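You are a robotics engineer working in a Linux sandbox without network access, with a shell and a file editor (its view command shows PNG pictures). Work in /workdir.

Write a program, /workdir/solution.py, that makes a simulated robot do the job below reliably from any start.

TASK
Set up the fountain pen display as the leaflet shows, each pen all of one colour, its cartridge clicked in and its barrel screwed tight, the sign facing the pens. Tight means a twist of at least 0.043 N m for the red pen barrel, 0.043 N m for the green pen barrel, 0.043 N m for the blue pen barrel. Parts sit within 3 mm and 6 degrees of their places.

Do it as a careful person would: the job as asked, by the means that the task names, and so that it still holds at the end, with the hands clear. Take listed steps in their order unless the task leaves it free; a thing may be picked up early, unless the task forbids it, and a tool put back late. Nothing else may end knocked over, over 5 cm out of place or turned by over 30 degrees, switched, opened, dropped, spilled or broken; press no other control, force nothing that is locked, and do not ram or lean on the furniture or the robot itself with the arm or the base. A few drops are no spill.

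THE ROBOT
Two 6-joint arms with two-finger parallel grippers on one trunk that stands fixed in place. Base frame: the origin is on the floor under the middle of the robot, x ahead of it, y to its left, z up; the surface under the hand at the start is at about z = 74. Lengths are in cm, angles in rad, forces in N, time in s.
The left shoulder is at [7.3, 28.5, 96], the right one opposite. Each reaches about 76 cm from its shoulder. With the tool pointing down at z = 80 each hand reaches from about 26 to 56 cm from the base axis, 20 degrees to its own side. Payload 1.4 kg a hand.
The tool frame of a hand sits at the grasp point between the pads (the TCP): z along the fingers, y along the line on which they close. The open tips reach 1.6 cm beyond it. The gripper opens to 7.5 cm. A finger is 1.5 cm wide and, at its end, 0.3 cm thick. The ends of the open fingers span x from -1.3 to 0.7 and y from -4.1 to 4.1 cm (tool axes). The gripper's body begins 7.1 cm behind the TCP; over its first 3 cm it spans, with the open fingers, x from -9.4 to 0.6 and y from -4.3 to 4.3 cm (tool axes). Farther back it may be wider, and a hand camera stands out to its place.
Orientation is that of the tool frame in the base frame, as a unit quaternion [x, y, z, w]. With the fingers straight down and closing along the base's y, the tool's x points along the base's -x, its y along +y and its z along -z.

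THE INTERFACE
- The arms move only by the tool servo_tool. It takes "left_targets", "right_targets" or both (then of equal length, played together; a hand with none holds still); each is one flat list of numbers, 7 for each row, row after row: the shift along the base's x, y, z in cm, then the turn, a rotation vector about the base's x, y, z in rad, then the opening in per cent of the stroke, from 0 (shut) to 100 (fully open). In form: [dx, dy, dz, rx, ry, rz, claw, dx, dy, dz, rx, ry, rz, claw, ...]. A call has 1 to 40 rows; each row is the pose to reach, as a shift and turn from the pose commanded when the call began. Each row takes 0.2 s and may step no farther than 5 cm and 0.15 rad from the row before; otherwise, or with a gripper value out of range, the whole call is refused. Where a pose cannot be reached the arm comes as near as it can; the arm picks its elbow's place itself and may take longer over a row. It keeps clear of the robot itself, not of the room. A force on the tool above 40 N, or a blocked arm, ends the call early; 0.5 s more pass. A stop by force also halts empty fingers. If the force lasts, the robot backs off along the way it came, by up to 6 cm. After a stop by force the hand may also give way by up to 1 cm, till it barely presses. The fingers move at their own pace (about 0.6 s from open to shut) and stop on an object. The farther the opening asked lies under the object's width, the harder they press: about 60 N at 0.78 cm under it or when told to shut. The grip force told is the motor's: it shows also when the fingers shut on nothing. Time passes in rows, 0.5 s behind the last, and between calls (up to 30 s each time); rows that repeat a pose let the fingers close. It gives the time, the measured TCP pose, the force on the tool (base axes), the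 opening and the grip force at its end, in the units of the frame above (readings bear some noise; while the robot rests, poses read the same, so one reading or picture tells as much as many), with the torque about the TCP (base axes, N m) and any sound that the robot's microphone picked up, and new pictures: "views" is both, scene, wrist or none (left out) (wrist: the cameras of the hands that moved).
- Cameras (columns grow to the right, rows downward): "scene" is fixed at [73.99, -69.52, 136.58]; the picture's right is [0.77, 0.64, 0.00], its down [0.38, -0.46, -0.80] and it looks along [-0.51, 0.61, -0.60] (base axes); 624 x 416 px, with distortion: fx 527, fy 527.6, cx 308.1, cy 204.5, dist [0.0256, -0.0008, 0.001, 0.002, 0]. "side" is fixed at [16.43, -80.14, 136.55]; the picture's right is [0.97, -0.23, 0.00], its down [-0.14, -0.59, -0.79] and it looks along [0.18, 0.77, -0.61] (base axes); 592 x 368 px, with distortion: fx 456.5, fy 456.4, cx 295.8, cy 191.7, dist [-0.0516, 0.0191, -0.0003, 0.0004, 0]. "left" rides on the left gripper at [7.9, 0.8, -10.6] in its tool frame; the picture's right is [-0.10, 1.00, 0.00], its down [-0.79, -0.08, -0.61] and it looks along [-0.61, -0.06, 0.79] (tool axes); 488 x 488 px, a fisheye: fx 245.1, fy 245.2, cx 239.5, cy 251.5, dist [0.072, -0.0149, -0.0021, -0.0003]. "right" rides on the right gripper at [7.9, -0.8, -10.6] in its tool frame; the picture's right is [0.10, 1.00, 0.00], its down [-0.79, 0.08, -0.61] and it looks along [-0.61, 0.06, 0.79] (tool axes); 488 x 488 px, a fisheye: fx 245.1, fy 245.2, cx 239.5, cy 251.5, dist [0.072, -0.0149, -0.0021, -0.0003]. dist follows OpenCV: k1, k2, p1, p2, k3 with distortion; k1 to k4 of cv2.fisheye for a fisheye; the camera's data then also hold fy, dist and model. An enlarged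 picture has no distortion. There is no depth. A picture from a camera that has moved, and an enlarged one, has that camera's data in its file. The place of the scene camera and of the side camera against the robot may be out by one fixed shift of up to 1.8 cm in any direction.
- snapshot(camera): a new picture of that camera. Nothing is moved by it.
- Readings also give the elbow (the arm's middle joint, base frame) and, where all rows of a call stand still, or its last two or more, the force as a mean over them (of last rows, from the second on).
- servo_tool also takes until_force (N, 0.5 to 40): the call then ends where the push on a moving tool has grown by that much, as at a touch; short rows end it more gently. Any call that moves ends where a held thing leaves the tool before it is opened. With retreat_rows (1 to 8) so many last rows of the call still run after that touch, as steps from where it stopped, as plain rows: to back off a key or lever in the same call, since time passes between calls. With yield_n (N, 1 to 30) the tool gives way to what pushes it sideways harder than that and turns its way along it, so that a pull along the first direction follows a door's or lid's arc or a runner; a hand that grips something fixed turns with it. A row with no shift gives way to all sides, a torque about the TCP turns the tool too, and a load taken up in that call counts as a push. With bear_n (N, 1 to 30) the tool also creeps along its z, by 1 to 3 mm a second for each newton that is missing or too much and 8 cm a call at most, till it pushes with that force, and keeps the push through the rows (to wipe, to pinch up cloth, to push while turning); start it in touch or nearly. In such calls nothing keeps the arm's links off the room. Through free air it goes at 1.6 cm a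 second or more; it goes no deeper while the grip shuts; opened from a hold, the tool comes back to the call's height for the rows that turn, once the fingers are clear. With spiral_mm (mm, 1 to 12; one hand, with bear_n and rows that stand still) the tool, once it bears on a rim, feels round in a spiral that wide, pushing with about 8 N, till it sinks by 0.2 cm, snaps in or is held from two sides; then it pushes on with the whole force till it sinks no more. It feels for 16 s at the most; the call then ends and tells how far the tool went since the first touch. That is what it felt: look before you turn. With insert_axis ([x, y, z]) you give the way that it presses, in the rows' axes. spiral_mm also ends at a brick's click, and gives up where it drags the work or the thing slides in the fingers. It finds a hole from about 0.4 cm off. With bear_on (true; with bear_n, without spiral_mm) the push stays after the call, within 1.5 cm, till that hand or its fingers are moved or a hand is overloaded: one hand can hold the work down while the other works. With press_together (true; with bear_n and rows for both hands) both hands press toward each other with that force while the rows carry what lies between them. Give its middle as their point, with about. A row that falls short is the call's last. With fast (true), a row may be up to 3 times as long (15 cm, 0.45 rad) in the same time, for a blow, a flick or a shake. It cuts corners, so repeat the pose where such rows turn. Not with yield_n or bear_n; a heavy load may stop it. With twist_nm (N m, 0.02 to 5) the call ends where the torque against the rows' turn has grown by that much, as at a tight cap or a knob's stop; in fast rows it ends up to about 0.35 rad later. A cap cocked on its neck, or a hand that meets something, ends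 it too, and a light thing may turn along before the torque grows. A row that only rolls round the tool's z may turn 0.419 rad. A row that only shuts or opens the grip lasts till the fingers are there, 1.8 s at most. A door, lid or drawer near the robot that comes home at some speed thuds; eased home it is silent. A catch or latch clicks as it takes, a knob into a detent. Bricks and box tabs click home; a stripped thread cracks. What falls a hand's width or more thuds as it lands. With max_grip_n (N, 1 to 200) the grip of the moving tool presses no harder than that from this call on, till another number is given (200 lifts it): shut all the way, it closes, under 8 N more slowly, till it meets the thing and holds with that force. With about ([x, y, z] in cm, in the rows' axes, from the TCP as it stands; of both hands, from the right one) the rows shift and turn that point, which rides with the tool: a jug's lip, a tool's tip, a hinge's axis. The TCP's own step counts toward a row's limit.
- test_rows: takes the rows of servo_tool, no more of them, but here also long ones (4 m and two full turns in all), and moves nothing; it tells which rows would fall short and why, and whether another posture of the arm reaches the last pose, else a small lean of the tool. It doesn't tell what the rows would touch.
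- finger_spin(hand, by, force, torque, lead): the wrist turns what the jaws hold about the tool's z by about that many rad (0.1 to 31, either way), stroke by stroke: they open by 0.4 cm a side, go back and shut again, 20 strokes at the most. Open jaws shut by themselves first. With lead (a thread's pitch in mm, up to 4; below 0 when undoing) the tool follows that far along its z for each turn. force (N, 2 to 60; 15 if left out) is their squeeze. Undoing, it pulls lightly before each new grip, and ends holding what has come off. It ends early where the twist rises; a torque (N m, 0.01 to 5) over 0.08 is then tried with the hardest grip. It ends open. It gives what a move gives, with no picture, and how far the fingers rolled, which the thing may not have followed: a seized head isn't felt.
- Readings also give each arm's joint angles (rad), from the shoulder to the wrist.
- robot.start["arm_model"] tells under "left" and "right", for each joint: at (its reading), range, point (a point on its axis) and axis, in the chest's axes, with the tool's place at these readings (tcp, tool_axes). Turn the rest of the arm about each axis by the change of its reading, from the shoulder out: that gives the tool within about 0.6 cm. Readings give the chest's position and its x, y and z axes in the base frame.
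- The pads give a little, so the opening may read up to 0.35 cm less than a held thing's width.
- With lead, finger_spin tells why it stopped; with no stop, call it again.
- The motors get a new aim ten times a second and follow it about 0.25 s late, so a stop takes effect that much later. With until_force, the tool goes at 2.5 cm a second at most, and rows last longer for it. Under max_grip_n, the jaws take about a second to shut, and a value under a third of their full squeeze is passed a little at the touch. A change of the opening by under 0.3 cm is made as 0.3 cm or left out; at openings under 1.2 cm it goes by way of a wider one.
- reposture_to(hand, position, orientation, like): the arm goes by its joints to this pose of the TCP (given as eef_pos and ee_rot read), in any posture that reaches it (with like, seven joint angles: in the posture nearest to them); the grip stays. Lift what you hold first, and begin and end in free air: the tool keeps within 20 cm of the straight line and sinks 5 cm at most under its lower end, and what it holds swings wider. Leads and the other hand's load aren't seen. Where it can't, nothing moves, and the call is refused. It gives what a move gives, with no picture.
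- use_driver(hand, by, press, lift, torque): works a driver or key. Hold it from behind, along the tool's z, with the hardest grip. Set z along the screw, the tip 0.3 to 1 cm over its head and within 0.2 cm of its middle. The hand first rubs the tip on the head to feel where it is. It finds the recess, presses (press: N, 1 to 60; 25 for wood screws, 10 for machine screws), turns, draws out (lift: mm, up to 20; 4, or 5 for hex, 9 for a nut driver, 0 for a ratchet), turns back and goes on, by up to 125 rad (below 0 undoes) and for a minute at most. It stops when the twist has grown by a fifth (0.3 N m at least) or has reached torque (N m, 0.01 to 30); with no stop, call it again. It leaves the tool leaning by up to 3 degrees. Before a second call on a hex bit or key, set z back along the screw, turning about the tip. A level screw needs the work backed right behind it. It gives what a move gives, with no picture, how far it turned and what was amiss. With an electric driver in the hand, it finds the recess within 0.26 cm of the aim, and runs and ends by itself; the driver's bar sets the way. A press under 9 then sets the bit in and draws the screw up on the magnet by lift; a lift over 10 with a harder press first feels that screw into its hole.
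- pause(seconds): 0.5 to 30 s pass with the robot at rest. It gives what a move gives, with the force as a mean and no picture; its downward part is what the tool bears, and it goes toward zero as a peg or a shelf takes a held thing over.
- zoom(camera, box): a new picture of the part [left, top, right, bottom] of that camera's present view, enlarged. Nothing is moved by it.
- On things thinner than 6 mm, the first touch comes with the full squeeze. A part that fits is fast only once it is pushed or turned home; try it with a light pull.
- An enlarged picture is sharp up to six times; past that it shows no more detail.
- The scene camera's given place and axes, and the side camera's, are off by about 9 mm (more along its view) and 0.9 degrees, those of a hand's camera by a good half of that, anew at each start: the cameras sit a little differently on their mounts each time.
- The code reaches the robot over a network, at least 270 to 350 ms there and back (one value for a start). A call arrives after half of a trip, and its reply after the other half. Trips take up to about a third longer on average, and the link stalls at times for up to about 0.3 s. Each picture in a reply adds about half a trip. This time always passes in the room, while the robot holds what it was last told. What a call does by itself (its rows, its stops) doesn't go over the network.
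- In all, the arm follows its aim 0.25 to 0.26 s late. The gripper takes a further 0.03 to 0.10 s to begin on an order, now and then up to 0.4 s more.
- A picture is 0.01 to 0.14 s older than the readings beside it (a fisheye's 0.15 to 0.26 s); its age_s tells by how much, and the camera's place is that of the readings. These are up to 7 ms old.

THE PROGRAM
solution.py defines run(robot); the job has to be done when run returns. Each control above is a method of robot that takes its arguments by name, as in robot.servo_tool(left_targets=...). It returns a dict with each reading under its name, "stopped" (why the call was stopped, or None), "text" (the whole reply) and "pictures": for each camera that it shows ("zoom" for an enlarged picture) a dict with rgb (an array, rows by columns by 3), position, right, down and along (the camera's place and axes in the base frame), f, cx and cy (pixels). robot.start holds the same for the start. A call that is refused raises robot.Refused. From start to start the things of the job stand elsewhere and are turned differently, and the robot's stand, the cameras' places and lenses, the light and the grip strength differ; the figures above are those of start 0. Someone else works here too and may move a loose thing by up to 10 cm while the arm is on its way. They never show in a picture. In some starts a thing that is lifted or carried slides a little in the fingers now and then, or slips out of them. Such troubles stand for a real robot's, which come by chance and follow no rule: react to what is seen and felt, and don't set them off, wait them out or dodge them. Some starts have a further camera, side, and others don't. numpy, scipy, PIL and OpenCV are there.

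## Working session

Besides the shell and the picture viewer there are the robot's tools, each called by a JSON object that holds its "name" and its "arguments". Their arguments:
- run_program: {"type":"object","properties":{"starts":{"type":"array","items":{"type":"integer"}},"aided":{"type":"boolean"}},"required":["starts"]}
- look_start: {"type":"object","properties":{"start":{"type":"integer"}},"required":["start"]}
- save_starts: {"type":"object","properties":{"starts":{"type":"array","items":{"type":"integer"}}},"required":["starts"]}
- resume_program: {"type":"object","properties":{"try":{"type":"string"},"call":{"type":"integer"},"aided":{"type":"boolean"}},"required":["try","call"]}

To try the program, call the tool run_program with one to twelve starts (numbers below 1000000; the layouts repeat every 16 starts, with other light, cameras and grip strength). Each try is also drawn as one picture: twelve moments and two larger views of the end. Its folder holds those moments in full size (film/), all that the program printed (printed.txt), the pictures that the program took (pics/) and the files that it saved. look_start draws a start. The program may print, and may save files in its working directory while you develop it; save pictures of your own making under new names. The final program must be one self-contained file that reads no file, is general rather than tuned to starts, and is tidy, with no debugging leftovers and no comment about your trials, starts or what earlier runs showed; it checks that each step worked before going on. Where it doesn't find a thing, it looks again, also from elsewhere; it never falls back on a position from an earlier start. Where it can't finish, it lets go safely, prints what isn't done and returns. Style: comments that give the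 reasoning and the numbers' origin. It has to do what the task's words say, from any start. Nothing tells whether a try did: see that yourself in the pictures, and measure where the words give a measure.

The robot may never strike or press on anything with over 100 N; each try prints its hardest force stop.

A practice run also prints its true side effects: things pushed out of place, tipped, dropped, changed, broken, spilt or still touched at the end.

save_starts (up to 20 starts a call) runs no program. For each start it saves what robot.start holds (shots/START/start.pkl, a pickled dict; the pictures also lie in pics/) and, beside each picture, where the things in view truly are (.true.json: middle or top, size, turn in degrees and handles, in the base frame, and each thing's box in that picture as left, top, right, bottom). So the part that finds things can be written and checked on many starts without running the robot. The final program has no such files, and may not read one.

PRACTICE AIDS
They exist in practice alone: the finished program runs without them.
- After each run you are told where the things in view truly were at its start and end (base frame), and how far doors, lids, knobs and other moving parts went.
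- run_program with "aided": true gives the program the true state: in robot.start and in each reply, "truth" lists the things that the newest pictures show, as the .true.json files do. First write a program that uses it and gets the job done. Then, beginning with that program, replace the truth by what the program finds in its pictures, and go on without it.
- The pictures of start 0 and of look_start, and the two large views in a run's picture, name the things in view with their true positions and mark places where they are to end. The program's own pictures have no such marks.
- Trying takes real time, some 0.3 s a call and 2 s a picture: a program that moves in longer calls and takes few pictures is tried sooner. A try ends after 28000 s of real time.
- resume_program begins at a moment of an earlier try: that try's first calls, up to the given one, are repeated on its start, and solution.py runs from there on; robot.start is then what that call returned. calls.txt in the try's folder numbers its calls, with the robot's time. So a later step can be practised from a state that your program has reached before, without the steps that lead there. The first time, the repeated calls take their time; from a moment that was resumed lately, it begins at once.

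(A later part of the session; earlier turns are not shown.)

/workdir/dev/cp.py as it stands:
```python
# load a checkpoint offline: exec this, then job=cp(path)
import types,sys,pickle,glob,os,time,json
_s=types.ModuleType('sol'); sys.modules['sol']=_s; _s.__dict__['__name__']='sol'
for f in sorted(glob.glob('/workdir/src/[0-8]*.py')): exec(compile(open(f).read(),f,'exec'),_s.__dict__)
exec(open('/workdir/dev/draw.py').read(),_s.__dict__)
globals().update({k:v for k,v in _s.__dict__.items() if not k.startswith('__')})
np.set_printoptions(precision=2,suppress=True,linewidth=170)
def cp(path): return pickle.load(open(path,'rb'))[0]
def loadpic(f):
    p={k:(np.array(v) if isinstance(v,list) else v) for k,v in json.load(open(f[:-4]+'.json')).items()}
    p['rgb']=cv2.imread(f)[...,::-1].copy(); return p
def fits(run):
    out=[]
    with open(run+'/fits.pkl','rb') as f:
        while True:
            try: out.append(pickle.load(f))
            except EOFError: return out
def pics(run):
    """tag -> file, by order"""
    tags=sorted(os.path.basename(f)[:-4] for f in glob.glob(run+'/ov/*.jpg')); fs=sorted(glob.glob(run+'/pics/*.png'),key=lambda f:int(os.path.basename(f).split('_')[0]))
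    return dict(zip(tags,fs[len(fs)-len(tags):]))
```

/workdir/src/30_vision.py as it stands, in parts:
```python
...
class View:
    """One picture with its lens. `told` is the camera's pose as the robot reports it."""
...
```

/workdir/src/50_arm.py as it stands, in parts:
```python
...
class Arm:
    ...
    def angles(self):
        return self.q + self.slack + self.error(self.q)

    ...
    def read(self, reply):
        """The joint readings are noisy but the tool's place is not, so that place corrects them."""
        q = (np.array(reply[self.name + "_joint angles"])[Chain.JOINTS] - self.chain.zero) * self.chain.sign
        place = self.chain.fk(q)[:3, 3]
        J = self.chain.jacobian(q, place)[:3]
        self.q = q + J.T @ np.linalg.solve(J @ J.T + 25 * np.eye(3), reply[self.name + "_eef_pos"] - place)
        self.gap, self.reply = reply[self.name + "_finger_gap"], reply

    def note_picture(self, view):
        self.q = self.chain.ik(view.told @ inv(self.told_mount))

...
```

```bash
cd /workdir && cat src/20_kin.py | sed -n 5,88p
```

```text
# both arms. Every function takes one set of angles or poses, or a stack of them.
# ----------------------------------------------------------------------------------------------


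class Chain:
    """One arm's links, measured off the robot's own arm model."""

    JOINTS = [0, 1, 3, 4, 5, 6]  # the model's third joint is a dummy
    AXES = [2, 1, 1, 1, 0, 2]

    def __init__(self, start, side):
        model = start["arm_model"][side]
        at, ends, point, axis = (np.array(model[k], float)[self.JOINTS] for k in ("at", "range", "point", "axis"))
        self.sign = np.array([axis[0, 2], 1, 1, 1, axis[0, 2], axis[0, 2]])
        self.zero = np.array([0, 0, 0, 0, math.pi / 2, 0])
        self.low, self.high = np.sort((ends.T - self.zero) * self.sign, axis=0)
        q = (at - self.zero) * self.sign
        ahead = np.array([math.cos(q[0]), math.sin(q[0]), 0])
        wrist = point[4] + axis[4] * np.dot(point[5] - point[4], axis[4])
        fore = point[3] - point[2]
        self.base = pose(Rotation.from_matrix(np.array(start["chest axes"]).T).as_matrix(),
                         start["chest position"]) @ shift(*point[0, :2], point[1, 2])
        self.bend = math.atan2(fore @ ahead, fore[2]) - q[1] - q[2]
        self.out, self.upper, self.fore = (point[1] - point[0]) @ ahead, norm(point[2] - point[1]), norm(fore)
        self.neck = norm(wrist - point[3])
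        self.tool = np.array(model["tool_axes"]) @ (np.array(model["tcp"]) - wrist)
        self.links = [np.eye(4), shift(x=self.out), shift(z=self.upper),
                      shift(self.fore * math.sin(self.bend), 0, self.fore * math.cos(self.bend)),
                      shift(z=self.neck), np.eye(4)]

    def frames(self, q):
        """The pose of each joint, and last that of the tool."""
        q, T, out = np.asarray(q, float), self.base, []
        for k, (link, axis) in enumerate(zip(self.links, self.AXES)):
            T = T @ link @ spin(axis, q[..., k])
            out.append(T)
        return out + [T @ shift(*self.tool)]

    def fk(self, q):
        return self.frames(q)[-1]

    def ik(self, T):
        """The angles (elbow up) for tool poses. Out of reach, the elbow is given as straight."""
        T = inv(self.base) @ T
        wrist = T[..., :3, 3] - T[..., :3, :3] @ self.tool
        yaw = np.arctan2(wrist[..., 1], wrist[..., 0])
        M = spin(2, -yaw) @ T
        side = -np.arcsin(np.clip(M[..., 1, 2], -1, 1))
        pitch = np.arctan2(M[..., 0, 2], M[..., 2, 2]) % (2 * math.pi)
        roll = np.arctan2(M[..., 1, 0], M[..., 1, 1])
        r = np.hypot(wrist[..., 0], wrist[..., 1]) - self.out - self.neck * np.sin(pitch)
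        z = wrist[..., 2] - self.neck * np.cos(pitch)
        cosine = (r * r + z * z - self.upper ** 2 - self.fore ** 2) / (2 * self.upper * self.fore)
        fold = np.arccos(np.clip(cosine, -1, 1))
        shoulder = np.arctan2(r, z) - np.arctan2(self.fore * np.sin(fold), self.upper + self.fore * np.cos(fold))
        elbow = fold - self.bend
        return np.stack([yaw, shoulder, elbow, pitch - shoulder - elbow, side, roll], -1)

    def room(self, q):
        """The least distance from a limit, in rad. A straight elbow is one too: near it the arm
        has no control along its length."""
        return np.minimum(np.minimum(q - self.low, self.high - q).min(axis=-1), 0.5 * (q[..., 2] + self.bend) - 0.12)

    def carry(self, q, step):
        """The change of the angles that moves the hand as a small step of the arm's foot would."""
        yaw, shoulder, elbow, wrist, side, _ = np.moveaxis(q, -1, 0)
        (up_r, up_z), (fore_r, fore_z), (neck_r, neck_z), (across, ahead) = (
            (np.sin(a), np.cos(a)) for a in (shoulder, shoulder + elbow + self.bend, shoulder + elbow + wrist, yaw))
        r = self.out + self.upper * up_r + self.fore * fore_r + self.neck * neck_r
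        z = self.upper * up_z + self.fore * fore_z + self.neck * neck_z
        (out, aside), (tip, nod) = ((x * ahead + y * across, y * ahead - x * across) for x, y in (step[:2], step[3:5]))
        slew = (aside - tip * z) / np.maximum(r, 5)
        roll = (tip * neck_r - slew * neck_z) / np.maximum(np.cos(side), 0.2)
        pitch = nod + roll * np.sin(side)
        dr, dz = out + nod * z - self.neck * neck_z * pitch, step[2] - nod * r + self.neck * neck_r * pitch
        lever = np.maximum(np.sin(elbow + self.bend), 0.05)
        upper, fore = (dr * fore_r + dz * fore_z) / (self.upper * lever), -(dr * up_r + dz * up_z) / (self.fore * lever)
        return np.stack([slew + step[5], upper, fore - upper, pitch - fore, tip * neck_z + slew * neck_r, roll], -1)

    def jacobian(self, q, point):
        """Motion of a point that rides on the tool (cm), and the tool's turn, for each joint."""
        frames = self.frames(q)
        axes = np.array([T[:3, axis] for T, axis in zip(frames, self.AXES)])
        return np.vstack([np.cross(axes, point - np.array([T[:3, 3] for T in frames[:6]])).T, axes.T])
```

```bash
cd /workdir && cat > /tmp/t5.py <<'E'
exec(open('/workdir/dev/cp.py').read())
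for run,calls in(('029_start39',(339,)),('029_start34',(686,689,719,722,786,790))):
    job=cp(f'/workdir/runs/{run}/cp_0.pkl'); P=pics(f'/workdir/runs/{run}')
    for tag,f in P.items():
        if any(abs(int(tag[:4])-c)<=2 for c in calls) and tag[5:] in('left','right'):
            arm=job.world.arms[tag[5:]=='right']; v=View(loadpic(f)); arm.note_picture(v); print(run,tag,arm.q,'fold %.2f'%(arm.q[2]+arm.chain.bend),'true',arm.angles())
print(arm.chain.low,arm.chain.high,arm.chain.bend)
E
python /tmp/t5.py; dev/L 029_start34 'persist red barrel' | grep -v "sees nib holder\|sees barrel holder\|sees stand\|sees red cart" | sed -n 17,120p
```

```text
029_start39 0339_right [0.67 1.23 0.75 0.21 0.53 0.35] fold 0.51 true [0.65 1.25 0.72 0.23 0.51 0.35]
[-2.58 -1.54  0.03 -1.54 -1.54 -2.06] [3.02 2.06 3.05 1.54 1.54 2.06] -0.24008456692899371
 613 1225 left grip (0, 40) -> gap 1.46 force 37.1
 614 1229 left 14 rows at [48.4 -14.6 87.3] miss mm [-1.8 3.2 -14.2] q [2 5 39 -28 2 4]
 615 1229 left sees red barrel 0.84/65 su 1.6 d [1 0.5 1.9] r [0.9 0.8 -0]
 615 1229 > set_in left red barrel
 616 1233 left 13 rows at [60.9 2.5 92.3] miss mm [-1.5 1.2 3.6] q [1 -8 -2 13 2 1]
 617 1233 left sees red barrel 0.90/66 su 0.8 d [0.1 -0.1 0.2] r [-0.5 0.3 -0]
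 618 1233 left sees red nib unit 0.86/79 su 1.2 d [-0 0.1 0] r [-0 0 -0]
 618 1233 left sees red barrel 0.93/59 su 1.0 d [-0 -0.1 0.1] r [-0.2 0.1 -0]
 619 1233 scene sees red nib unit 0.90/64 su 0.9 d [-0 0 -0] r [0 -0 -0]
 619 1233 scene sees red barrel 0.94/38 su 2.1 d [0.6 -0.2 -0.3] r [0.8 -0.2 0]
 620 1233 side sees red nib unit 0.95/82 su 1.1 d [0 -0 -0] r [0 -0 -0]
 620 1233 side sees red barrel 0.96/30 su 0.6 d [-0.1 -0 -0] r [-0 -0 -0]
 620 1233 > land left red barrel
 620 1233 > close_in left [0 0 1.5] 0.12
 621 1238 left 7 rows at [61.1 2.4 90.3] miss mm [0.6 -0.2 3.8] q [1 -7 2 -4 2 -2]
 622 1238 left sees red nib unit 0.89/79 su 1.1 d [0 0.1 -0] r [-0 0 0]
 622 1238 left sees red barrel 0.88/59 su 1.1 d [-0 -0 0] r [-0 0 0]
 623 1238 scene sees red nib unit 0.89/64 su 0.7 d [-0 0 -0] r [0 -0 -0]
 623 1238 scene sees red barrel 1.00/37 su 1.1 d [0.1 -0 -0] r [0.1 -0 0]
 624 1238 side sees red nib unit 0.94/82 su 0.9 d [0 0 -0] r [0 -0 -0]
 624 1238 side sees red barrel 0.85/30 su 0.9 d [-0.1 0 0] r [-0 0 0]
 625 1243 left 7 rows at [61.1 2.4 90] miss mm [0.7 -0.4 1.5] q [-2 -3 4 -7 -6 -2]
 626 1243 left sees red nib unit 0.87/79 su 0.9 d [0.1 0.1 -0] r [0 0 0]
 626 1243 left sees red barrel 0.86/59 su 1.1 d [-0 0 0] r [-0 0 0]
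 627 1243 scene sees red nib unit 0.90/64 su 0.6 d [-0 0 -0] r [-0 -0 -0]
 627 1243 scene sees red barrel 1.00/37 su 1.7 d [-0 0.1 0] r [-0 0 -0]
 628 1243 side sees red nib unit 0.93/82 su 0.9 d [0 0 -0] r [0 -0 -0]
 628 1243 side sees red barrel 0.92/30 su 0.9 d [-0.1 0 0] r [-0 0 0]
 629 1247 left 6 rows at [61.1 2.4 88.5] miss mm [0.2 -0.2 0.1] q [0 2 -4 3 1 -1]
 630 1250 left 8 rows at [61.2 2.4 86.5] miss mm [1.1 -0.5 2.2] q [0 -2 -2 -2 -1 -2]
 630 1250 > settle left red barrel
 630 1250 > sunk left red barrel
 631 1251 left 4 rows at [61.2 2.4 86.4] miss mm [0.2 0.2 -1.4] q [1 2 3 -4 2 4]
 632 1251 left sees red nib unit 1.00/57 su 0.9 d [0.1 0.1 -0] r [0 0 0]
 632 1251 left sees red barrel 0.86/56 su 0.9 d [-0.1 -0 0.1] r [-0 0 0]
 633 1251 scene MISSES barrel holder 0.46/46
 633 1251 scene sees red nib unit 0.96/41 su 1.9 d [-0 0 -0] r [-0 -0 -0]
 633 1251 scene sees red barrel 0.97/35 su 0.5 d [-0 0 0] r [-0.2 0 0]
 634 1251 side sees red nib unit 1.00/50 su 1.5 d [0 -0 -0] r [0 0 -0]
 634 1251 side sees red barrel 1.00/28 su 0.3 d [-0 -0 -0] r [-0 0 0]
 634 1251 height -0.00 [0.06 -0.1 0.6]
 635 1260 left 30 rows at [61.2 2.4 86.4] miss mm [1.7 -1.1 -1.2] q [-1 3 5 -17 -2 0]
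 635 1260 > sunk left red barrel
 636 1262 left 4 rows at [61.1 2.4 86.3] miss mm [-0.3 -0 -0.6] q [-1 1 -2 3 -4 0]
 637 1262 left sees red nib unit 1.00/56 su 0.6 d [-0.1 -0.1 0] r [-0 -0 -0]
 637 1262 left sees red barrel 0.86/56 su 0.9 d [-0 0 0.1] r [-0 -0 0]
 638 1262 scene MISSES barrel holder 0.49/47
 638 1262 scene sees red nib unit 0.98/40 su 0.2 d [-0 -0 0] r [-0 -0 0]
 638 1262 scene sees red barrel 1.00/34 su 0.9 d [0.3 -0.1 -0.1] r [-0.2 0 -0]
 639 1262 side sees red nib unit 0.97/49 su 0.8 d [0 0 -0] r [0 0 -0]
 639 1262 side sees red barrel 1.00/29 su 0.3 d [0 0 0] r [-0 0 -0]
 639 1262 height -0.01 [0.01 -0.1 0.59]
 640 1271 left 30 rows at [61.1 2.5 86.5] miss mm [1.5 -1.3 -0.3] q [-2 2 4 -15 -3 2]
 640 1271 > sunk left red barrel
 641 1272 left 4 rows at [61.1 2.5 86.4] miss mm [-0.2 0.3 -0.5] q [0 1 -1 2 0 0]
 642 1272 left sees red nib unit 1.00/55 su 0.8 d [0 -0.1 -0] r [-0 -0 -0]
 642 1272 left sees red barrel 0.88/57 su 0.9 d [-0 -0 0.2] r [0 -0.1 0]
 643 1272 scene MISSES barrel holder 0.52/49
 643 1272 scene sees red nib unit 0.98/40 su 1.1 d [0 -0 0] r [0 -0 0]
 643 1272 scene sees red barrel 1.00/35 su 0.7 d [0.2 -0 -0.1] r [-0.1 0 -0]
 644 1272 side sees red nib unit 0.97/48 su 1.1 d [-0 0 0] r [0 0 -0.1]
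 644 1272 side sees red barrel 1.00/28 su 0.4 d [0.1 0 0] r [0 -0 -0]
 644 1272 height -0.00 [-0.02 -0.06 0.6]
 645 1282 left 30 rows at [61.1 2.5 86.5] miss mm [0.6 -1 -0.3] q [-1 3 -3 -3 1 6]
 645 1282 > sunk left red barrel
 646 1283 left 4 rows at [61.1 2.5 86.4] miss mm [0 -0 -0.3] q [0 1 0 0 0 5]
 647 1283 left sees red nib unit 0.93/54 su 1.6 d [0.1 -0.1 -0] r [-0 -0 -0]
 647 1283 left sees red barrel 0.88/59 su 1.0 d [0 0 0.2] r [0.1 -0.1 0]
 648 1283 scene MISSES barrel holder 0.41/49
 648 1283 scene sees red nib unit 1.00/30 su 0.3 d [0.1 0.1 0.2] r [-0.1 0.8 -0]
 648 1283 scene sees red barrel 1.00/36 su 0.6 d [0.3 0 -0.1] r [-0.1 0 -0]
 649 1283 side sees red nib unit 0.99/49 su 0.5 d [0.7 0.2 -0.6] r [1.2 0.7 -0.2]
 649 1283 side sees red barrel 0.96/28 su 0.4 d [0.1 0 0] r [0 -0 -0]
 649 1283 height -0.01 [-0.01 -0.06 0.59]
 650 1292 left 30 rows at [61.1 2.6 86.5] miss mm [2.2 -1.2 -0.5] q [0 7 -8 -6 2 8]
 650 1292 > sunk left red barrel
 651 1294 left 4 rows at [61.1 2.5 86.5] miss mm [-0.3 -1 -0] q [-1 2 -4 3 3 5]
 652 1294 left sees red nib unit 1.00/55 su 1.1 d [0.2 0.2 -0.1] r [-0.1 -0.1 0.1]
 652 1294 left sees red barrel 0.89/58 su 0.9 d [0 -0 0.2] r [0 -0 0]
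 653 1294 scene MISSES barrel holder 0.33/48
 653 1294 scene sees red nib unit 1.00/40 su 1.5 d [-0.1 0.1 -0] r [-0 -0.1 -0.1]
 653 1294 scene sees red barrel 1.00/35 su 0.4 d [0.1 -0 -0] r [-0 -0 -0]
 654 1294 side sees red nib unit 0.99/49 su 1.3 d [0 0.1 -0.1] r [0 -0.1 -0.1]
 654 1294 side sees red barrel 1.00/28 su 0.3 d [0 -0 -0] r [0 -0 0]
 654 1294 height -0.03 [0.01 -0.06 0.57]
 655 1303 left 30 rows at [61 2.7 86] miss mm [0.3 -0.5 -4.5] q [0 7 5 -12 0 -2]
 655 1303 > sunk left red barrel
 656 1304 left 4 rows at [61 2.6 85.9] miss mm [0.2 -1.3 -1.8] q [-1 5 -1 -5 0 -2]
 657 1304 left sees red nib unit 0.99/43 su 0.9 d [-0.1 -0.1 0] r [-0 0 -0.2]
 657 1304 left sees red barrel 0.92/60 su 1.5 d [-0.1 -0 0.6] r [0.4 -0.3 0]
 658 1304 scene MISSES barrel holder 0.45/49
 658 1304 scene sees red nib unit 1.00/24 su 0.9 d [0.1 -0 0] r [0 -0 0.1]
 658 1304 scene sees red barrel 1.00/27 su 0.8 d [-0.4 -0.1 0.1] r [0.4 -0.1 0]
 659 1304 side sees red nib unit 0.97/36 su 1.0 d [-0 -0 0] r [-0.1 0 -0.1]
 659 1304 side sees red barrel 0.96/27 su 0.9 d [0.1 0.1 0] r [0.1 -0.1 -0]
 659 1304 height -0.59 [-0.02 -0.02 0.01]
 659 1304 > press_in left red barrel
 659 1304 > push_home left red barrel
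 660 1308 left 4 rows at [60.9 2.6 85.8] miss mm [0.9 -0.3 -1.4] q [-1 8 -10 5 -3 -1]
 661 1310 left 4 rows at [61.1 2.6 86] miss mm [1.2 -0 1.9] q [0 -2 -2 -3 -3 0]
 661 1310 > let_go left
 662 1312 left grip (2.86,) -> gap 2.86 force 0.1
 662 1312 > rise left red barrel
 663 1315 left 12 rows at [60.8 2.6 90.7] miss mm [-1.4 -0 -10.2] q [-1 19 -4 6 -1 -1]
```

```bash
cd /workdir && dev/L 029_start34 | grep -v " sees \|MISSES" | awk '($1>=676 && $1<=696) || ($1>=718 && $1<=728) || ($1>=783 && $1<=812)' | cut -c1-150
```

```text
 676 1335 left grip (0, 20) -> gap 1.51 force 16.6
 677 1342 left 22 rows at [61.5 3 86.1] miss mm [0.3 -2.6 3.9] q [-3 -13 22 -32 5 -8]
 677 1342 TW 0.28 0
 678 1344 left grip (2.95,) -> gap 2.92 force 0.1
 679 1348 left 19 rows at [60.7 1.7 85.5] miss mm [0.1 0.7 -2] q [2 -8 26 -27 4 7]
 680 1351 left grip (0, 20) -> gap 1.49 force 16.5
 681 1357 left 22 rows at [61.5 3.2 85.5] miss mm [0.7 -0.6 -1.9] q [-1 4 1 -10 -6 -16]
 681 1357 TW 0.55 0
 682 1359 left grip (2.95,) -> gap 3.00 force 0.0
 683 1363 left 19 rows at [60.7 1.6 85.7] miss mm [-0.3 -0.6 -0.1] q [-1 4 -9 10 3 0]
 684 1366 left grip (0, 20) -> gap 1.51 force 16.9
 685 1372 left 22 rows at [61.5 3.2 85.7] miss mm [0.8 -0.5 -0.4] q [-2 0 1 -7 -8 -11]
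 685 1372 TW 0.83 0
 686 1374 left grip (2.95,) -> gap 3.00 force 0.0
 687 1379 left 19 rows at [60.7 1.7 85.8] miss mm [-0.2 0.3 0.7] q [0 -2 0 3 -1 -3]
 688 1382 left grip (0, 20) -> gap 1.49 force 16.0
 689 1389 left 22 rows at [61.6 3.2 85.8] miss mm [1.2 -0.1 1] q [0 -4 8 -17 -3 -14]
 689 1389 TW 1.11 0
 690 1391 !! servo_tool None left hand out of reach, approached as far as the arm can: row 1 (row 1: the arm can't take that pose from this posture; s
 690 1391 TROUBLE the left arm did not get there: no room
 690 1391 > recover red barrel 1
 690 1391 > free_hands red barrel
 690 1391 > back_off left
 693 1396 left 10 rows at [60.7 4 87.7] miss mm [-9 8.3 -32] q [9 -27 170 -120 1 7]
 693 1396 > follow_stand
 694 1396 > go_and_see left [62.16 2.26 84.24]
 695 1399 left 11 rows at [59.6 3.8 92.9] miss mm [-8.9 6.8 -29.2] q [6 -3 104 -72 3 5]
 696 1399 > recognise left <sol.View object at 0x7f4d79ef1090> stand
 718 1460 left 20 rows at [61.4 3.4 85.5] miss mm [-0.9 2.2 -2] q [0 -15 33 -19 -13 7]
 718 1460 TW 0.71 0
 719 1462 left grip (2.95,) -> gap 2.92 force 0.1
 720 1466 left 17 rows at [60.5 1.9 85.7] miss mm [-0.6 -0.3 -0.3] q [-2 -1 6 -7 -7 -4]
 721 1469 left grip (0, 20) -> gap 1.51 force 15.9
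 722 1476 left 20 rows at [61.4 3.5 85.7] miss mm [-0.8 2.6 -0.5] q [3 -11 21 -7 -4 9]
 722 1476 TW 0.94 0
 723 1478 !! servo_tool None left hand out of reach, approached as far as the arm can: row 1 (row 1: the arm can't take that pose from this posture; s
 723 1478 TROUBLE the left arm did not get there: no room
 723 1478 > recover red barrel 2
 723 1478 > free_hands red barrel
 723 1478 > back_off left
 726 1482 left 10 rows at [60.5 4.3 87.9] miss mm [-8.5 9.8 -27.9] q [12 -34 165 -105 1 12]
 726 1482 > follow_stand
 727 1482 > go_and_see left [61.86 2.07 84.17]
 728 1485 left 6 rows at [59.9 4.2 93] miss mm [-7.2 8.1 -28.3] q [11 -12 119 -70 9 13]
 784 1600 left 9 rows at [60.7 2.3 85.6] miss mm [1.9 -0.3 -1] q [2 7 -8 -1 3 -2]
 785 1602 left grip (0, 20) -> gap 1.51 force 16.2
 786 1609 !! servo_tool stopped in row 17 (left hand): the torque grew by the amount asked; the commanded pose is now the measured one 
 786 1609 left 17 rows at [61.5 3.2 85.5] miss mm [-1.1 -0.5 -2.4] q [-5 -69 157 -139 -22 -30]
 786 1609 TW 0.19 1
 787 1610 left grip (2.95,) -> gap 2.92 force 0.0
 788 1614 left 14 rows at [60.5 2.5 85.8] miss mm [-0.8 1.5 0.5] q [2 -5 2 8 1 1]
 789 1617 left grip (0, 20) -> gap 1.49 force 16.7
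 790 1623 left 17 rows at [61.5 3.3 85.7] miss mm [-0.2 0.1 -0.4] q [-2 -16 33 -25 -9 -4]
 790 1623 TW 0.38 0
 791 1625 !! servo_tool None left hand out of reach, approached as far as the arm can: row 1 (row 1: the arm can't take that pose from this posture; s
 791 1625 TROUBLE the left arm did not get there: no room
 791 1625 > recover red barrel 4
 791 1625 > free_hands red barrel
 791 1625 > back_off left
 794 1630 left 10 rows at [61 4.1 87.5] miss mm [-6 10.3 -32.4] q [15 -55 226 -138 8 20]
 794 1630 > follow_stand
 795 1630 > go_and_see left [61.64 2.09 84.14]
 796 1633 left 11 rows at [60 4.1 93.6] miss mm [-3.6 6.9 -21.1] q [11 -14 102 -75 6 5]
 797 1633 > recognise left <sol.View object at 0x7f4d79e37930> stand
 798 1633 > install red barrel
 798 1633 > screw red barrel
 798 1633 > reach_for right red barrel grip(tilt 59 w 1.55 span 1.55 c 0.0) 2.95
 799 1641 left 25 rows at [22.8 50.7 97.4] miss mm [-1.8 6.5 -16.4] q [15 36 28 -41 -2 24]
 800 1647 right 28 rows at [61.1 0.9 93.6] miss mm [3.6 -6.3 0.1] q [-12 3 -9 12 -7 -16]
 801 1647 > close_in right [0 0 1.6] 0.23
 802 1650 right 8 rows at [61 1.6 90.4] miss mm [2.3 1.2 3.5] q [-4 2 -9 -2 -15 -6]
 804 1654 right 10 rows at [60.9 1.7 85.8] miss mm [1.5 1.7 2.2] q [0 2 -7 -3 -2 2]
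 805 1657 right grip (0, 20) -> gap 1.51 force 16.7
 806 1661 right 11 rows at [60.8 2.2 85.7] miss mm [1.4 -1.5 0.3] q [-4 -8 19 -25 -5 -12]
 806 1661 TW 0.11 0
 807 1663 right grip (2.95,) -> gap 2.92 force 0.0
 808 1665 right 9 rows at [60.6 1.7 84.9] miss mm [-1.6 1.7 -7.9] q [3 16 -6 3 -1 1]
 809 1668 right grip (0, 20) -> gap 1.51 force 16.6
 810 1670 !! servo_tool stopped in row 3 (right hand): the torque grew by the amount asked; the commanded pose is now the measured one 
 810 1670 right 11 rows at [60.7 1.4 84.8] miss mm [0.5 -8.9 -8.8] q [-147 -168 403 -424 -665 -514]
 810 1670 TW 0.12 1
 811 1671 right grip (2.95,) -> gap 2.92 force 0.2
 812 1672 right 3 rows at [60.4 1.7 84.7] miss mm [-3.5 1.3 -9.7] q [2 14 1 3 -10 3]
```

```bash
cd /workdir && dev/L 029_start34 | grep -v " sees \|MISSES" | awk '($1>=668 && $1<=677) || ($1>=696 && $1<=718) || ($1>=728 && $1<=784) || ($1>=812 && $1<=822)' | grep "TW\|TROUBLE\|reach_for\|OFF\|grip (0\|install" | cut -c1-150; for s in 33 35 38 39 41 44 47; do echo $s; dev/L 029_start$s | grep "TW.* [12]$\|OFF.*barrel" | cut -d' ' -f4- | tr '\n' '|' | sed 's/aside//g;s/height/h/g;s/barrel//g'; echo; done; ls runs/029_start34
```

```text
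 676 1335 left grip (0, 20) -> gap 1.51 force 16.6
 677 1342 TW 0.28 0
 697 1399 > install red barrel
 697 1399 > reach_for left red barrel grip(tilt 59 w 1.55 span 1.55 c 0.0) 2.95
 709 1423 left grip (0, 20) -> gap 1.51 force 16.5
 710 1430 TW 0.24 0
 713 1439 left grip (0, 20) -> gap 1.51 force 16.8
 714 1446 TW 0.47 0
 717 1454 left grip (0, 20) -> gap 1.51 force 16.8
 718 1460 TW 0.71 0
 730 1485 > install red barrel
 730 1485 > reach_for left red barrel grip(tilt 45 w 1.55 span 1.55 c 0.0) 2.95
 742 1511 left grip (0, 20) -> gap 0.00 force 8.7
 742 1511 TROUBLE the red barrel is not between the fingers
 777 1586 > install red barrel
 777 1586 > reach_for left red barrel grip(tilt 59 w 1.55 span 1.55 c 0.0) 2.95
 813 1675 right grip (0, 20) -> gap 1.51 force 16.7
 814 1678 TW 0.15 2
 820 1685 OFF red barrel aside 0.04 height -0.26 lean 0.1
 820 1685 > install green barrel
 820 1685 > reach_for left green barrel grip(tilt 38 w 1.55 span 1.55 c 0.4) 3.05
33
OFF red   0.02 h -0.00 lean 0.1|TW 3.06 1|TW 3.13 2|OFF red   0.02 h -0.30 lean 0.1|OFF green   0.53 h -0.37 lean 0.6|TW 3.10 1|TW 3.12 2|OFF green   0.00 h -0.40 lean 1.2|OFF blue   0.06 h -0.02 lean 0.1|TW 3.06 1|TW 3.09 2|OFF blue   0.03 h -0.31 lean 0.1|
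35
OFF green   0.06 h -0.03 lean 0.1|TW 3.08 1|TW 3.10 2|OFF green   0.04 h -0.25 lean 0.2|OFF red   0.01 h -0.01 lean 0.2|TW 3.05 1|TW 3.09 2|OFF red   0.01 h -0.29 lean 0.1|OFF blue   0.02 h -0.04 lean 0.1|TW 3.10 1|TW 3.14 2|OFF blue   0.01 h -0.29 lean 0.3|
38
OFF blue   0.08 h 0.01 lean 0.3|TW 3.09 1|TW 3.11 2|OFF blue   0.03 h -0.30 lean 0.1|OFF green   0.01 h 0.01 lean 0.1|TW 3.10 1|TW 3.13 2|OFF green   0.03 h -0.28 lean 0.1|OFF red   0.09 h 0.00 lean 8.1|TW 3.26 1|TW 3.32 2|OFF red   0.07 h -0.81 lean 0.1|
39
green   0.01 h -0.01 lean 0.2|2.97 1|3.09 2|green   0.01 h -0.29 lean 0.1|
41
OFF blue   0.05 h -0.03 lean 0.7|TW 3.05 1|TW 3.08 2|OFF blue   0.03 h -0.27 lean 0.2|OFF green   0.03 h -0.00 lean 0.1|TW 3.08 1|TW 3.11 2|OFF green   0.03 h -0.30 lean 0.2|OFF red   0.04 h 0.01 lean 0.0|TW 3.06 1|TW 3.09 2|OFF red   0.03 h -0.30 lean 0.2|
44
OFF red   0.07 h -0.02 lean 0.3|TW 3.06 1|TW 3.13 2|OFF red   0.04 h -0.33 lean 0.1|OFF green   0.04 h -0.02 lean 0.4|TW 3.05 1|TW 3.12 2|OFF green   0.06 h -0.30 lean 0.3|OFF blue   0.03 h 0.01 lean 0.2|TW 3.06 1|TW 3.08 2|OFF blue   0.04 h -0.30 lean 0.1|
47
OFF red   0.01 h 0.01 lean 0.0|TW 3.09 1|TW 3.10 2|OFF red   0.01 h -0.29 lean 0.1|OFF green   0.03 h 0.01 lean 0.1|TW 3.03 1|TW 3.08 2|OFF green   0.03 h -0.30 lean 0.0|OFF blue   0.03 h 0.01 lean 0.1|TW 3.05 1|TW 3.08 2|OFF blue   0.01 h -0.30 lean 0.0|
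calls.txt
cp_0.pkl
cp_1.pkl
cp_2.pkl
cp_3.pkl
cp_4.pkl
cp_5.pkl
cp_6.pkl
cp_7.pkl
cp_8.pkl
cp_9.pkl
film
film.png
fits.pkl
log.txt
ov
pics
printed.txt
solution.py
```

```bash
cd /workdir && dev/L 029_start33 | grep -B12 "OFF green barrel aside 0.53" | cut -c1-130; dev/L 029_start38 | grep -B10 "lean 8.1" | cut -c1-130;  dev/L 029_start38 | grep -B9 "height -0.81" | cut -c1-130; cat dev/V
```

```text
 580 1091 right sees nib holder 0.98/228 su 1.5 d [-0.9 2 0.2] r [0.2 0.1 -0.1]
 580 1091 right sees stand 0.99/136 su 1.9 d [0.5 -0.4 0.9] r [-0 0 0]
 580 1091 right sees green nib unit 0.86/36 su 0.5 d [-0.6 0.6 -0.9] r [1.5 0 0.2]
 580 1091 right sees green barrel 0.92/87 su 0.9 d [0.3 -3.2 2] r [0.5 1.2 1.4]
 581 1091 scene MISSES barrel holder 0.55/45
 581 1091 scene sees stand 0.95/169 su 0.4 d [-0 0 0] r [-0 0 0]
 581 1091 scene sees green nib unit 0.95/21 su 0.7 d [-0.2 -0.2 0] r [0.1 0.3 -2]
 581 1091 scene sees green barrel 0.96/82 su 0.7 d [-0.3 -2.2 0.5] r [1.9 -1.7 0]
 582 1091 side sees nib holder 0.88/37 su 0.6 d [-0 0 0] r [0 -0 0]
 582 1091 side sees stand 1.00/52 su 0.6 d [-0 0 0] r [-0 0 0]
 582 1091 side sees green nib unit 0.96/19 su 0.8 d [-1.1 0.9 -0.1] r [-1.2 -0.2 0.2]
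 582 1091 side sees green barrel 0.77/24 su 1.4 d [0.1 6 1.1] r [-0.5 -0.1 -0.1]
 582 1091 OFF green barrel aside 0.53 height -0.37 lean 0.6
 678 1423 right sees red nib unit 0.91/46 su 1.7 d [0.2 -1.1 4.9] r [1.6 4.1 4.5]
 678 1423 right sees red barrel 0.97/85 su 1.5 d [0 0.1 0.1] r [2.1 3.7 1.5]
 679 1423 scene sees nib holder 0.86/41 su 0.6 d [-0 -0 -0] r [0 -0 0]
 679 1423 scene sees stand 0.98/195 su 0.3 d [-0 -0 -0] r [0 -0 -0]
 679 1423 scene sees red nib unit 0.99/50 su 3.3 d [-1.4 -1 -3.6] r [-0.6 0.5 1.7]
 679 1423 scene sees red barrel 1.00/89 su 1.8 d [-0.2 -0.5 -0.9] r [-0.2 -0.4 0]
 680 1423 side MISSES barrel holder 0.33/85
 680 1423 side sees stand 0.99/106 su 0.9 d [0 0 -0] r [0 -0 -0]
 680 1423 side sees red nib unit 0.98/55 su 2.2 d [0.1 -0 -0.1] r [0 0.1 -5.4]
 680 1423 side sees red barrel 0.99/78 su 1.8 d [0.4 -0.5 -0.4] r [-0 -0.2 0.2]
 680 1423 OFF red barrel aside 0.09 height 0.00 lean 8.1
 788 1725 right sees red barrel 0.98/79 su 1.5 d [1.4 -10.3 -1.1] r [-1.7 -4.8 -0.2]
 789 1725 scene sees nib holder 0.89/22 su 0.2 d [-0 0 -0] r [0 -0 -0]
 789 1725 scene sees stand 1.00/163 su 0.3 d [-0 0 -0] r [0 0 -0]
 789 1725 scene sees red nib unit 0.95/19 su 1.2 d [1 -0.4 0.8] r [0.9 -1.7 -4.1]
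 789 1725 scene sees red barrel 1.00/83 su 1.0 d [-0.1 -0.3 -0.3] r [0.2 -0.6 -0.5]
 790 1725 side MISSES barrel holder 0.48/82
 790 1725 side sees stand 0.99/108 su 0.5 d [0 0 -0] r [0 -0 -0]
 790 1725 side sees red nib unit 1.00/17 su 0.3 d [-0.1 -0 -0] r [0.2 -0.1 0.3]
 790 1725 side sees red barrel 1.00/79 su 0.8 d [0.2 -0.1 -0] r [-0 0.1 -0.1]
 790 1725 OFF red barrel aside 0.07 height -0.81 lean 0.1
#!/bin/bash
# dev/V RUN cols scale n1 n2 ... : overlays by call number
d=$(ls -d /workdir/runs/$1* | tail -1); c=$2; s=$3; shift 3; fs=""
for n in "$@"; do fs="$fs $(ls $d/ov/$(printf %04d $n)_*)"; done
python /workdir/dev/mont.py /workdir/dev/a.png $c x$s $fs
```

```bash
cd /workdir && dev/L 029_start38 | awk '($1>=660 && $1<=680) || ($1>=783 && $1<=788)' | grep -v "holder\|sees stand" | cut -c1-130; dev/V 029_start38 3 0.9 672 678 679 680 788 790
```

```text
 660 1398 right sees red barrel 0.77/66 su 1.2 d [0.1 0.2 0.9] r [0.1 -0.8 0]
 661 1398 right MISSES red nib unit 0.34/82
 661 1398 right MISSES red cartridge 0.28/65
 661 1398 right sees red barrel 0.82/61 su 1.1 d [-0 -0 0.1] r [0 -0.1 -0]
 662 1398 scene MISSES red nib unit 0.12/86
 662 1398 scene MISSES red cartridge 0.00/65
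 662 1398 scene sees red barrel 0.99/52 su 1.2 d [0.2 -0.1 0.2] r [0 -0.2 0]
 663 1398 side MISSES red nib unit 0.11/83
 663 1398 side MISSES red cartridge 0.08/65
 663 1398 side sees red barrel 0.93/37 su 0.7 d [-0.1 -0 -0] r [0 -0.1 0]
 663 1398 > land right red barrel
 663 1398 > close_in right [0 0 1.5] 0.12
 664 1404 right 7 rows at [58.2 -12.8 90.3] miss mm [0.2 -0.3 -1.5] q [-2 8 -10 7 -5 -2]
 665 1404 right MISSES red nib unit 0.24/82
 665 1404 right sees red cartridge 0.78/50 su 1.2 d [4.6 0.5 1] r [0.9 1.7 0.1]
 665 1404 right sees red barrel 0.83/61 su 0.7 d [0 -0 0] r [0 -0 -0]
 666 1404 scene MISSES red nib unit 0.23/88
 666 1404 scene sees red cartridge 0.71/56 su 1.0 d [3 2.5 0.4] r [-3.1 0.3 -0]
 666 1404 scene sees red barrel 0.96/53 su 1.7 d [-0.1 0.1 0.1] r [0 -0.1 -0]
 667 1404 side MISSES red nib unit 0.11/75
 667 1404 side MISSES red cartridge 0.57/49
 667 1404 side sees red barrel 0.98/37 su 0.4 d [0 0 0] r [0 -0 -0]
 668 1409 right 4 rows at [58.1 -12.7 88.9] miss mm [-0.6 0.6 -1.2] q [0 3 -1 2 -5 0]
 669 1411 right 7 rows at [58.1 -12.6 87.3] miss mm [-0.9 0.8 4.5] q [1 -7 -4 10 0 4]
 669 1411 > settle right red barrel
 669 1411 > sunk right red barrel
 670 1413 right 4 rows at [58 -12.6 87.2] miss mm [-0.5 -0.1 -0.5] q [0 -4 10 -8 2 3]
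 671 1413 right sees red nib unit 0.82/59 su 1.7 d [2 2.5 4.9] r [-2.2 1.2 -0.7]
 671 1413 right sees red barrel 0.87/61 su 0.4 d [-0.1 0.1 0.1] r [-0.1 -0.1 0]
 672 1413 scene sees red nib unit 1.00/51 su 2.3 d [-3 -0.5 -0.4] r [-1 -0.1 12.6]
 672 1413 scene sees red barrel 0.98/53 su 0.6 d [-0.1 0 -0.1] r [0 -0 -0]
 673 1413 side sees red nib unit 0.88/65 su 2.6 d [6.1 -6.4 -1.8] r [2.6 1.2 -11.6]
 673 1413 side sees red barrel 1.00/37 su 0.6 d [-0 -0 -0] r [-0 -0 0]
 673 1413 height -0.43 [-0.17 0.15 0.17]
 673 1413 > press_in right red barrel
 673 1413 > push_home right red barrel
 674 1417 right 4 rows at [58 -12.6 87.2] miss mm [0.1 -0.4 -0.8] q [0 -1 6 -6 4 3]
 675 1418 right 4 rows at [58 -12.6 87.3] miss mm [0.1 0.5 1.2] q [2 -7 11 -10 3 5]
 675 1418 > let_go right
 676 1420 right grip (2.9,) -> gap 2.90 force 0.0
 676 1420 > rise right red barrel
 677 1423 right 12 rows at [58.1 -12.5 93.4] miss mm [1.1 0.9 4] q [1 -7 -1 -4 0 0]
 677 1423 > inspect right red barrel
 678 1423 right sees red nib unit 0.91/46 su 1.7 d [0.2 -1.1 4.9] r [1.6 4.1 4.5]
 678 1423 right sees red barrel 0.97/85 su 1.5 d [0 0.1 0.1] r [2.1 3.7 1.5]
 679 1423 scene sees red nib unit 0.99/50 su 3.3 d [-1.4 -1 -3.6] r [-0.6 0.5 1.7]
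 679 1423 scene sees red barrel 1.00/89 su 1.8 d [-0.2 -0.5 -0.9] r [-0.2 -0.4 0]
 680 1423 side sees red nib unit 0.98/55 su 2.2 d [0.1 -0 -0.1] r [0 0.1 -5.4]
 680 1423 side sees red barrel 0.99/78 su 1.8 d [0.4 -0.5 -0.4] r [-0 -0.2 0.2]
 680 1423 OFF red barrel aside 0.09 height 0.00 lean 8.1
 680 1423 TROUBLE the red barrel does not sit right
 680 1423 > recover red barrel 2
 680 1423 > free_hands red barrel
 680 1423 > back_off right
 783 1716 right grip (0, 20) -> gap 1.41 force 16.1
 784 1719 !! servo_tool stopped in row 7 (right hand): the torque grew by the amount asked; the commanded pose is now the measured
 784 1719 right 23 rows at [58.1 -13 87] miss mm [-0.5 -10 1] q [-234 -325 644 -735 -1044 -1437]
 784 1719 TW 3.32 2
 785 1720 right 5 rows at [58 -13 86.9] miss mm [-0.8 1.6 0.6] q [2 -4 6 -6 -4 2]
 785 1720 > let_go right
 786 1722 right grip (2.79,) -> gap 2.78 force 0.1
 786 1722 > rise right red barrel
 787 1725 right 12 rows at [58 -13 91.8] miss mm [-0.2 0.1 -6.9] q [0 14 -1 -1 0 1]
 787 1725 > inspect right red barrel -0.30
 788 1725 right sees red nib unit 0.74/38 su 1.5 d [-2.6 -0.6 0] r [-3 -4.5 0.1]
 788 1725 right sees red barrel 0.98/79 su 1.5 d [1.4 -10.3 -1.1] r [-1.7 -4.8 -0.2]
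```

View /workdir/dev/a.png

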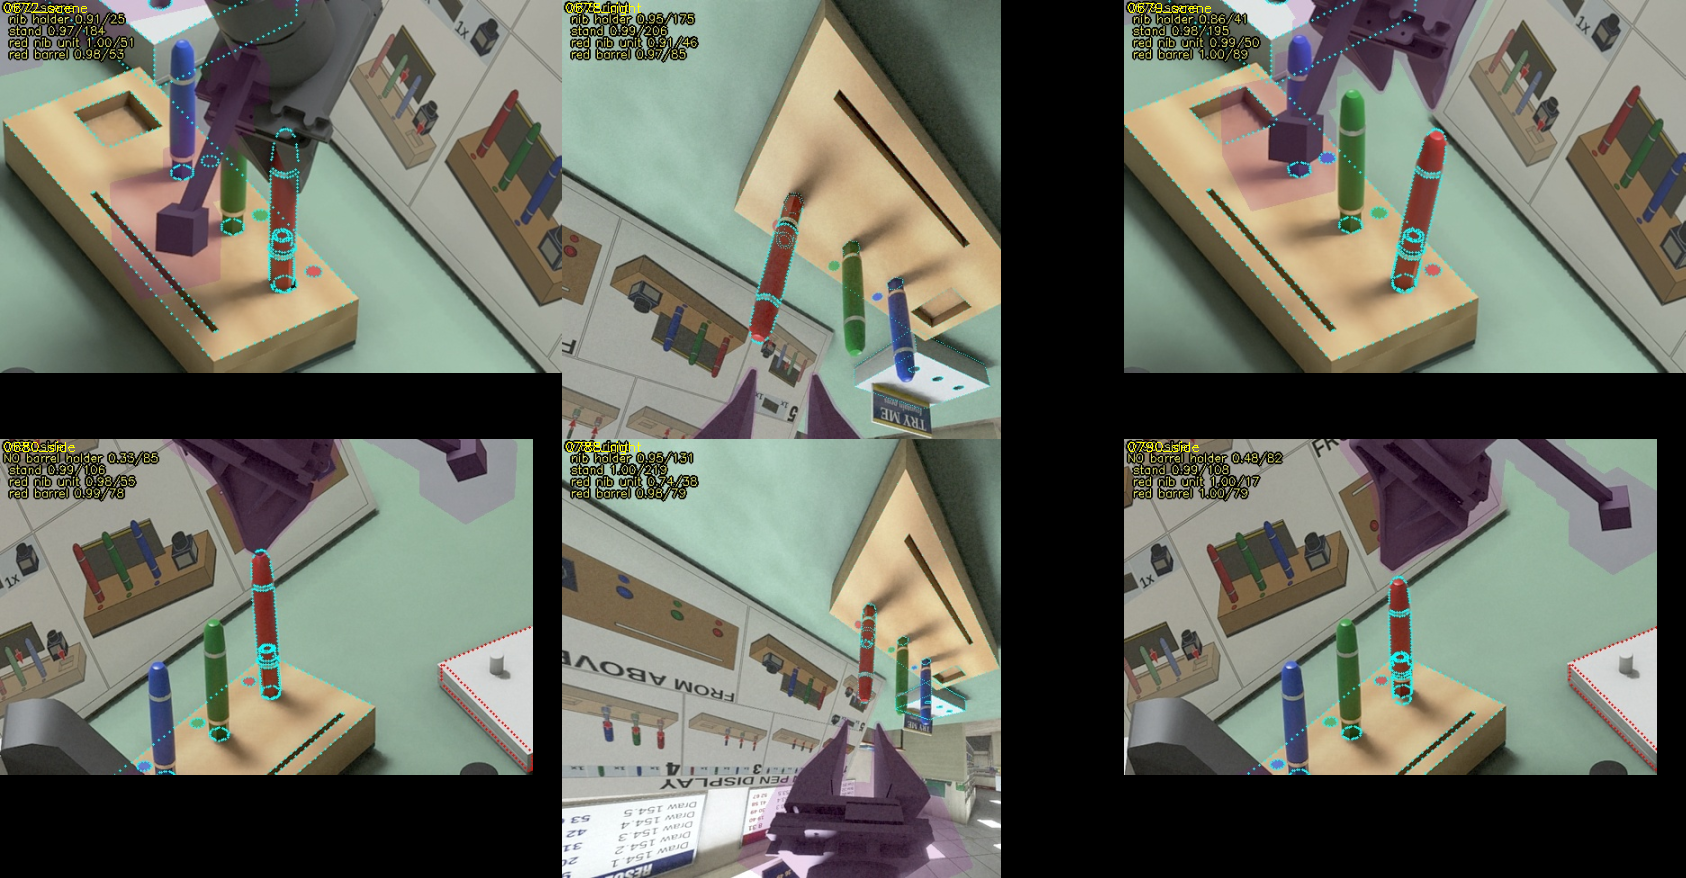

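```bash
cd /workdir && dev/L 029_start41 | awk '($1>=38 && $1<=82)' | grep "search\|sees\|go_and" | cut -c1-70 | tr '\n' '|'; dev/V 029_start41 3 0.9 40 41 45 46 80 81
```

```text
 38 74 right sees nib holder 0.99/147 su 2.9 d [0.4 0.4 -0.1] r [-0 0 | 38 74 right sees stand 0.97/318 su 3.1 d [0.2 0.3 -0] r [-0 -0 -0]| 41 82 search scene bottle none| 42 82 search scene bottle none| 43 82 scene sees red nib unit 1.00/91 su 1.4 d [-0 0.5 -0.3] r [0.2 -| 44 82 scene sees green nib unit 0.89/91 su 0.9 d [-0.1 -0 0] r [-0 -0| 46 82 search side bottle none| 47 82 search side bottle none| 48 82 side sees blue nib unit 0.91/129 su 1.1 d [-0.8 -1.5 1.4] r [-0| 48 82 > go_and_see left [58 24 74]| 51 94 search left bottle none| 52 94 search left bottle none| 52 94 > go_and_see left [58 42 74]| 54 98 > go_and_see left [58 6 74]| 57 102 search left bottle none| 58 102 search left bottle none| 58 102 > go_and_see right [58 -12 74]| 62 115 search right bottle none| 63 115 search right bottle none| 63 115 > go_and_see right [58 -30 74]| 66 119 search right bottle none| 67 119 search right bottle none| 67 119 > go_and_see right [58 -45 74]| 70 123 search right bottle none| 70 123 > go_and_see left [36 24 74]| 74 131 search left bottle none| 75 131 search left bottle none| 75 131 > go_and_see left [36 42 74]| 77 136 > go_and_see left [36 6 74]| 80 140 search left bottle none| 81 140 left sees bottle 0.64/61 su 0.6 d [0 -0.1 0.3] r [0.1 -0 -0]|
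```

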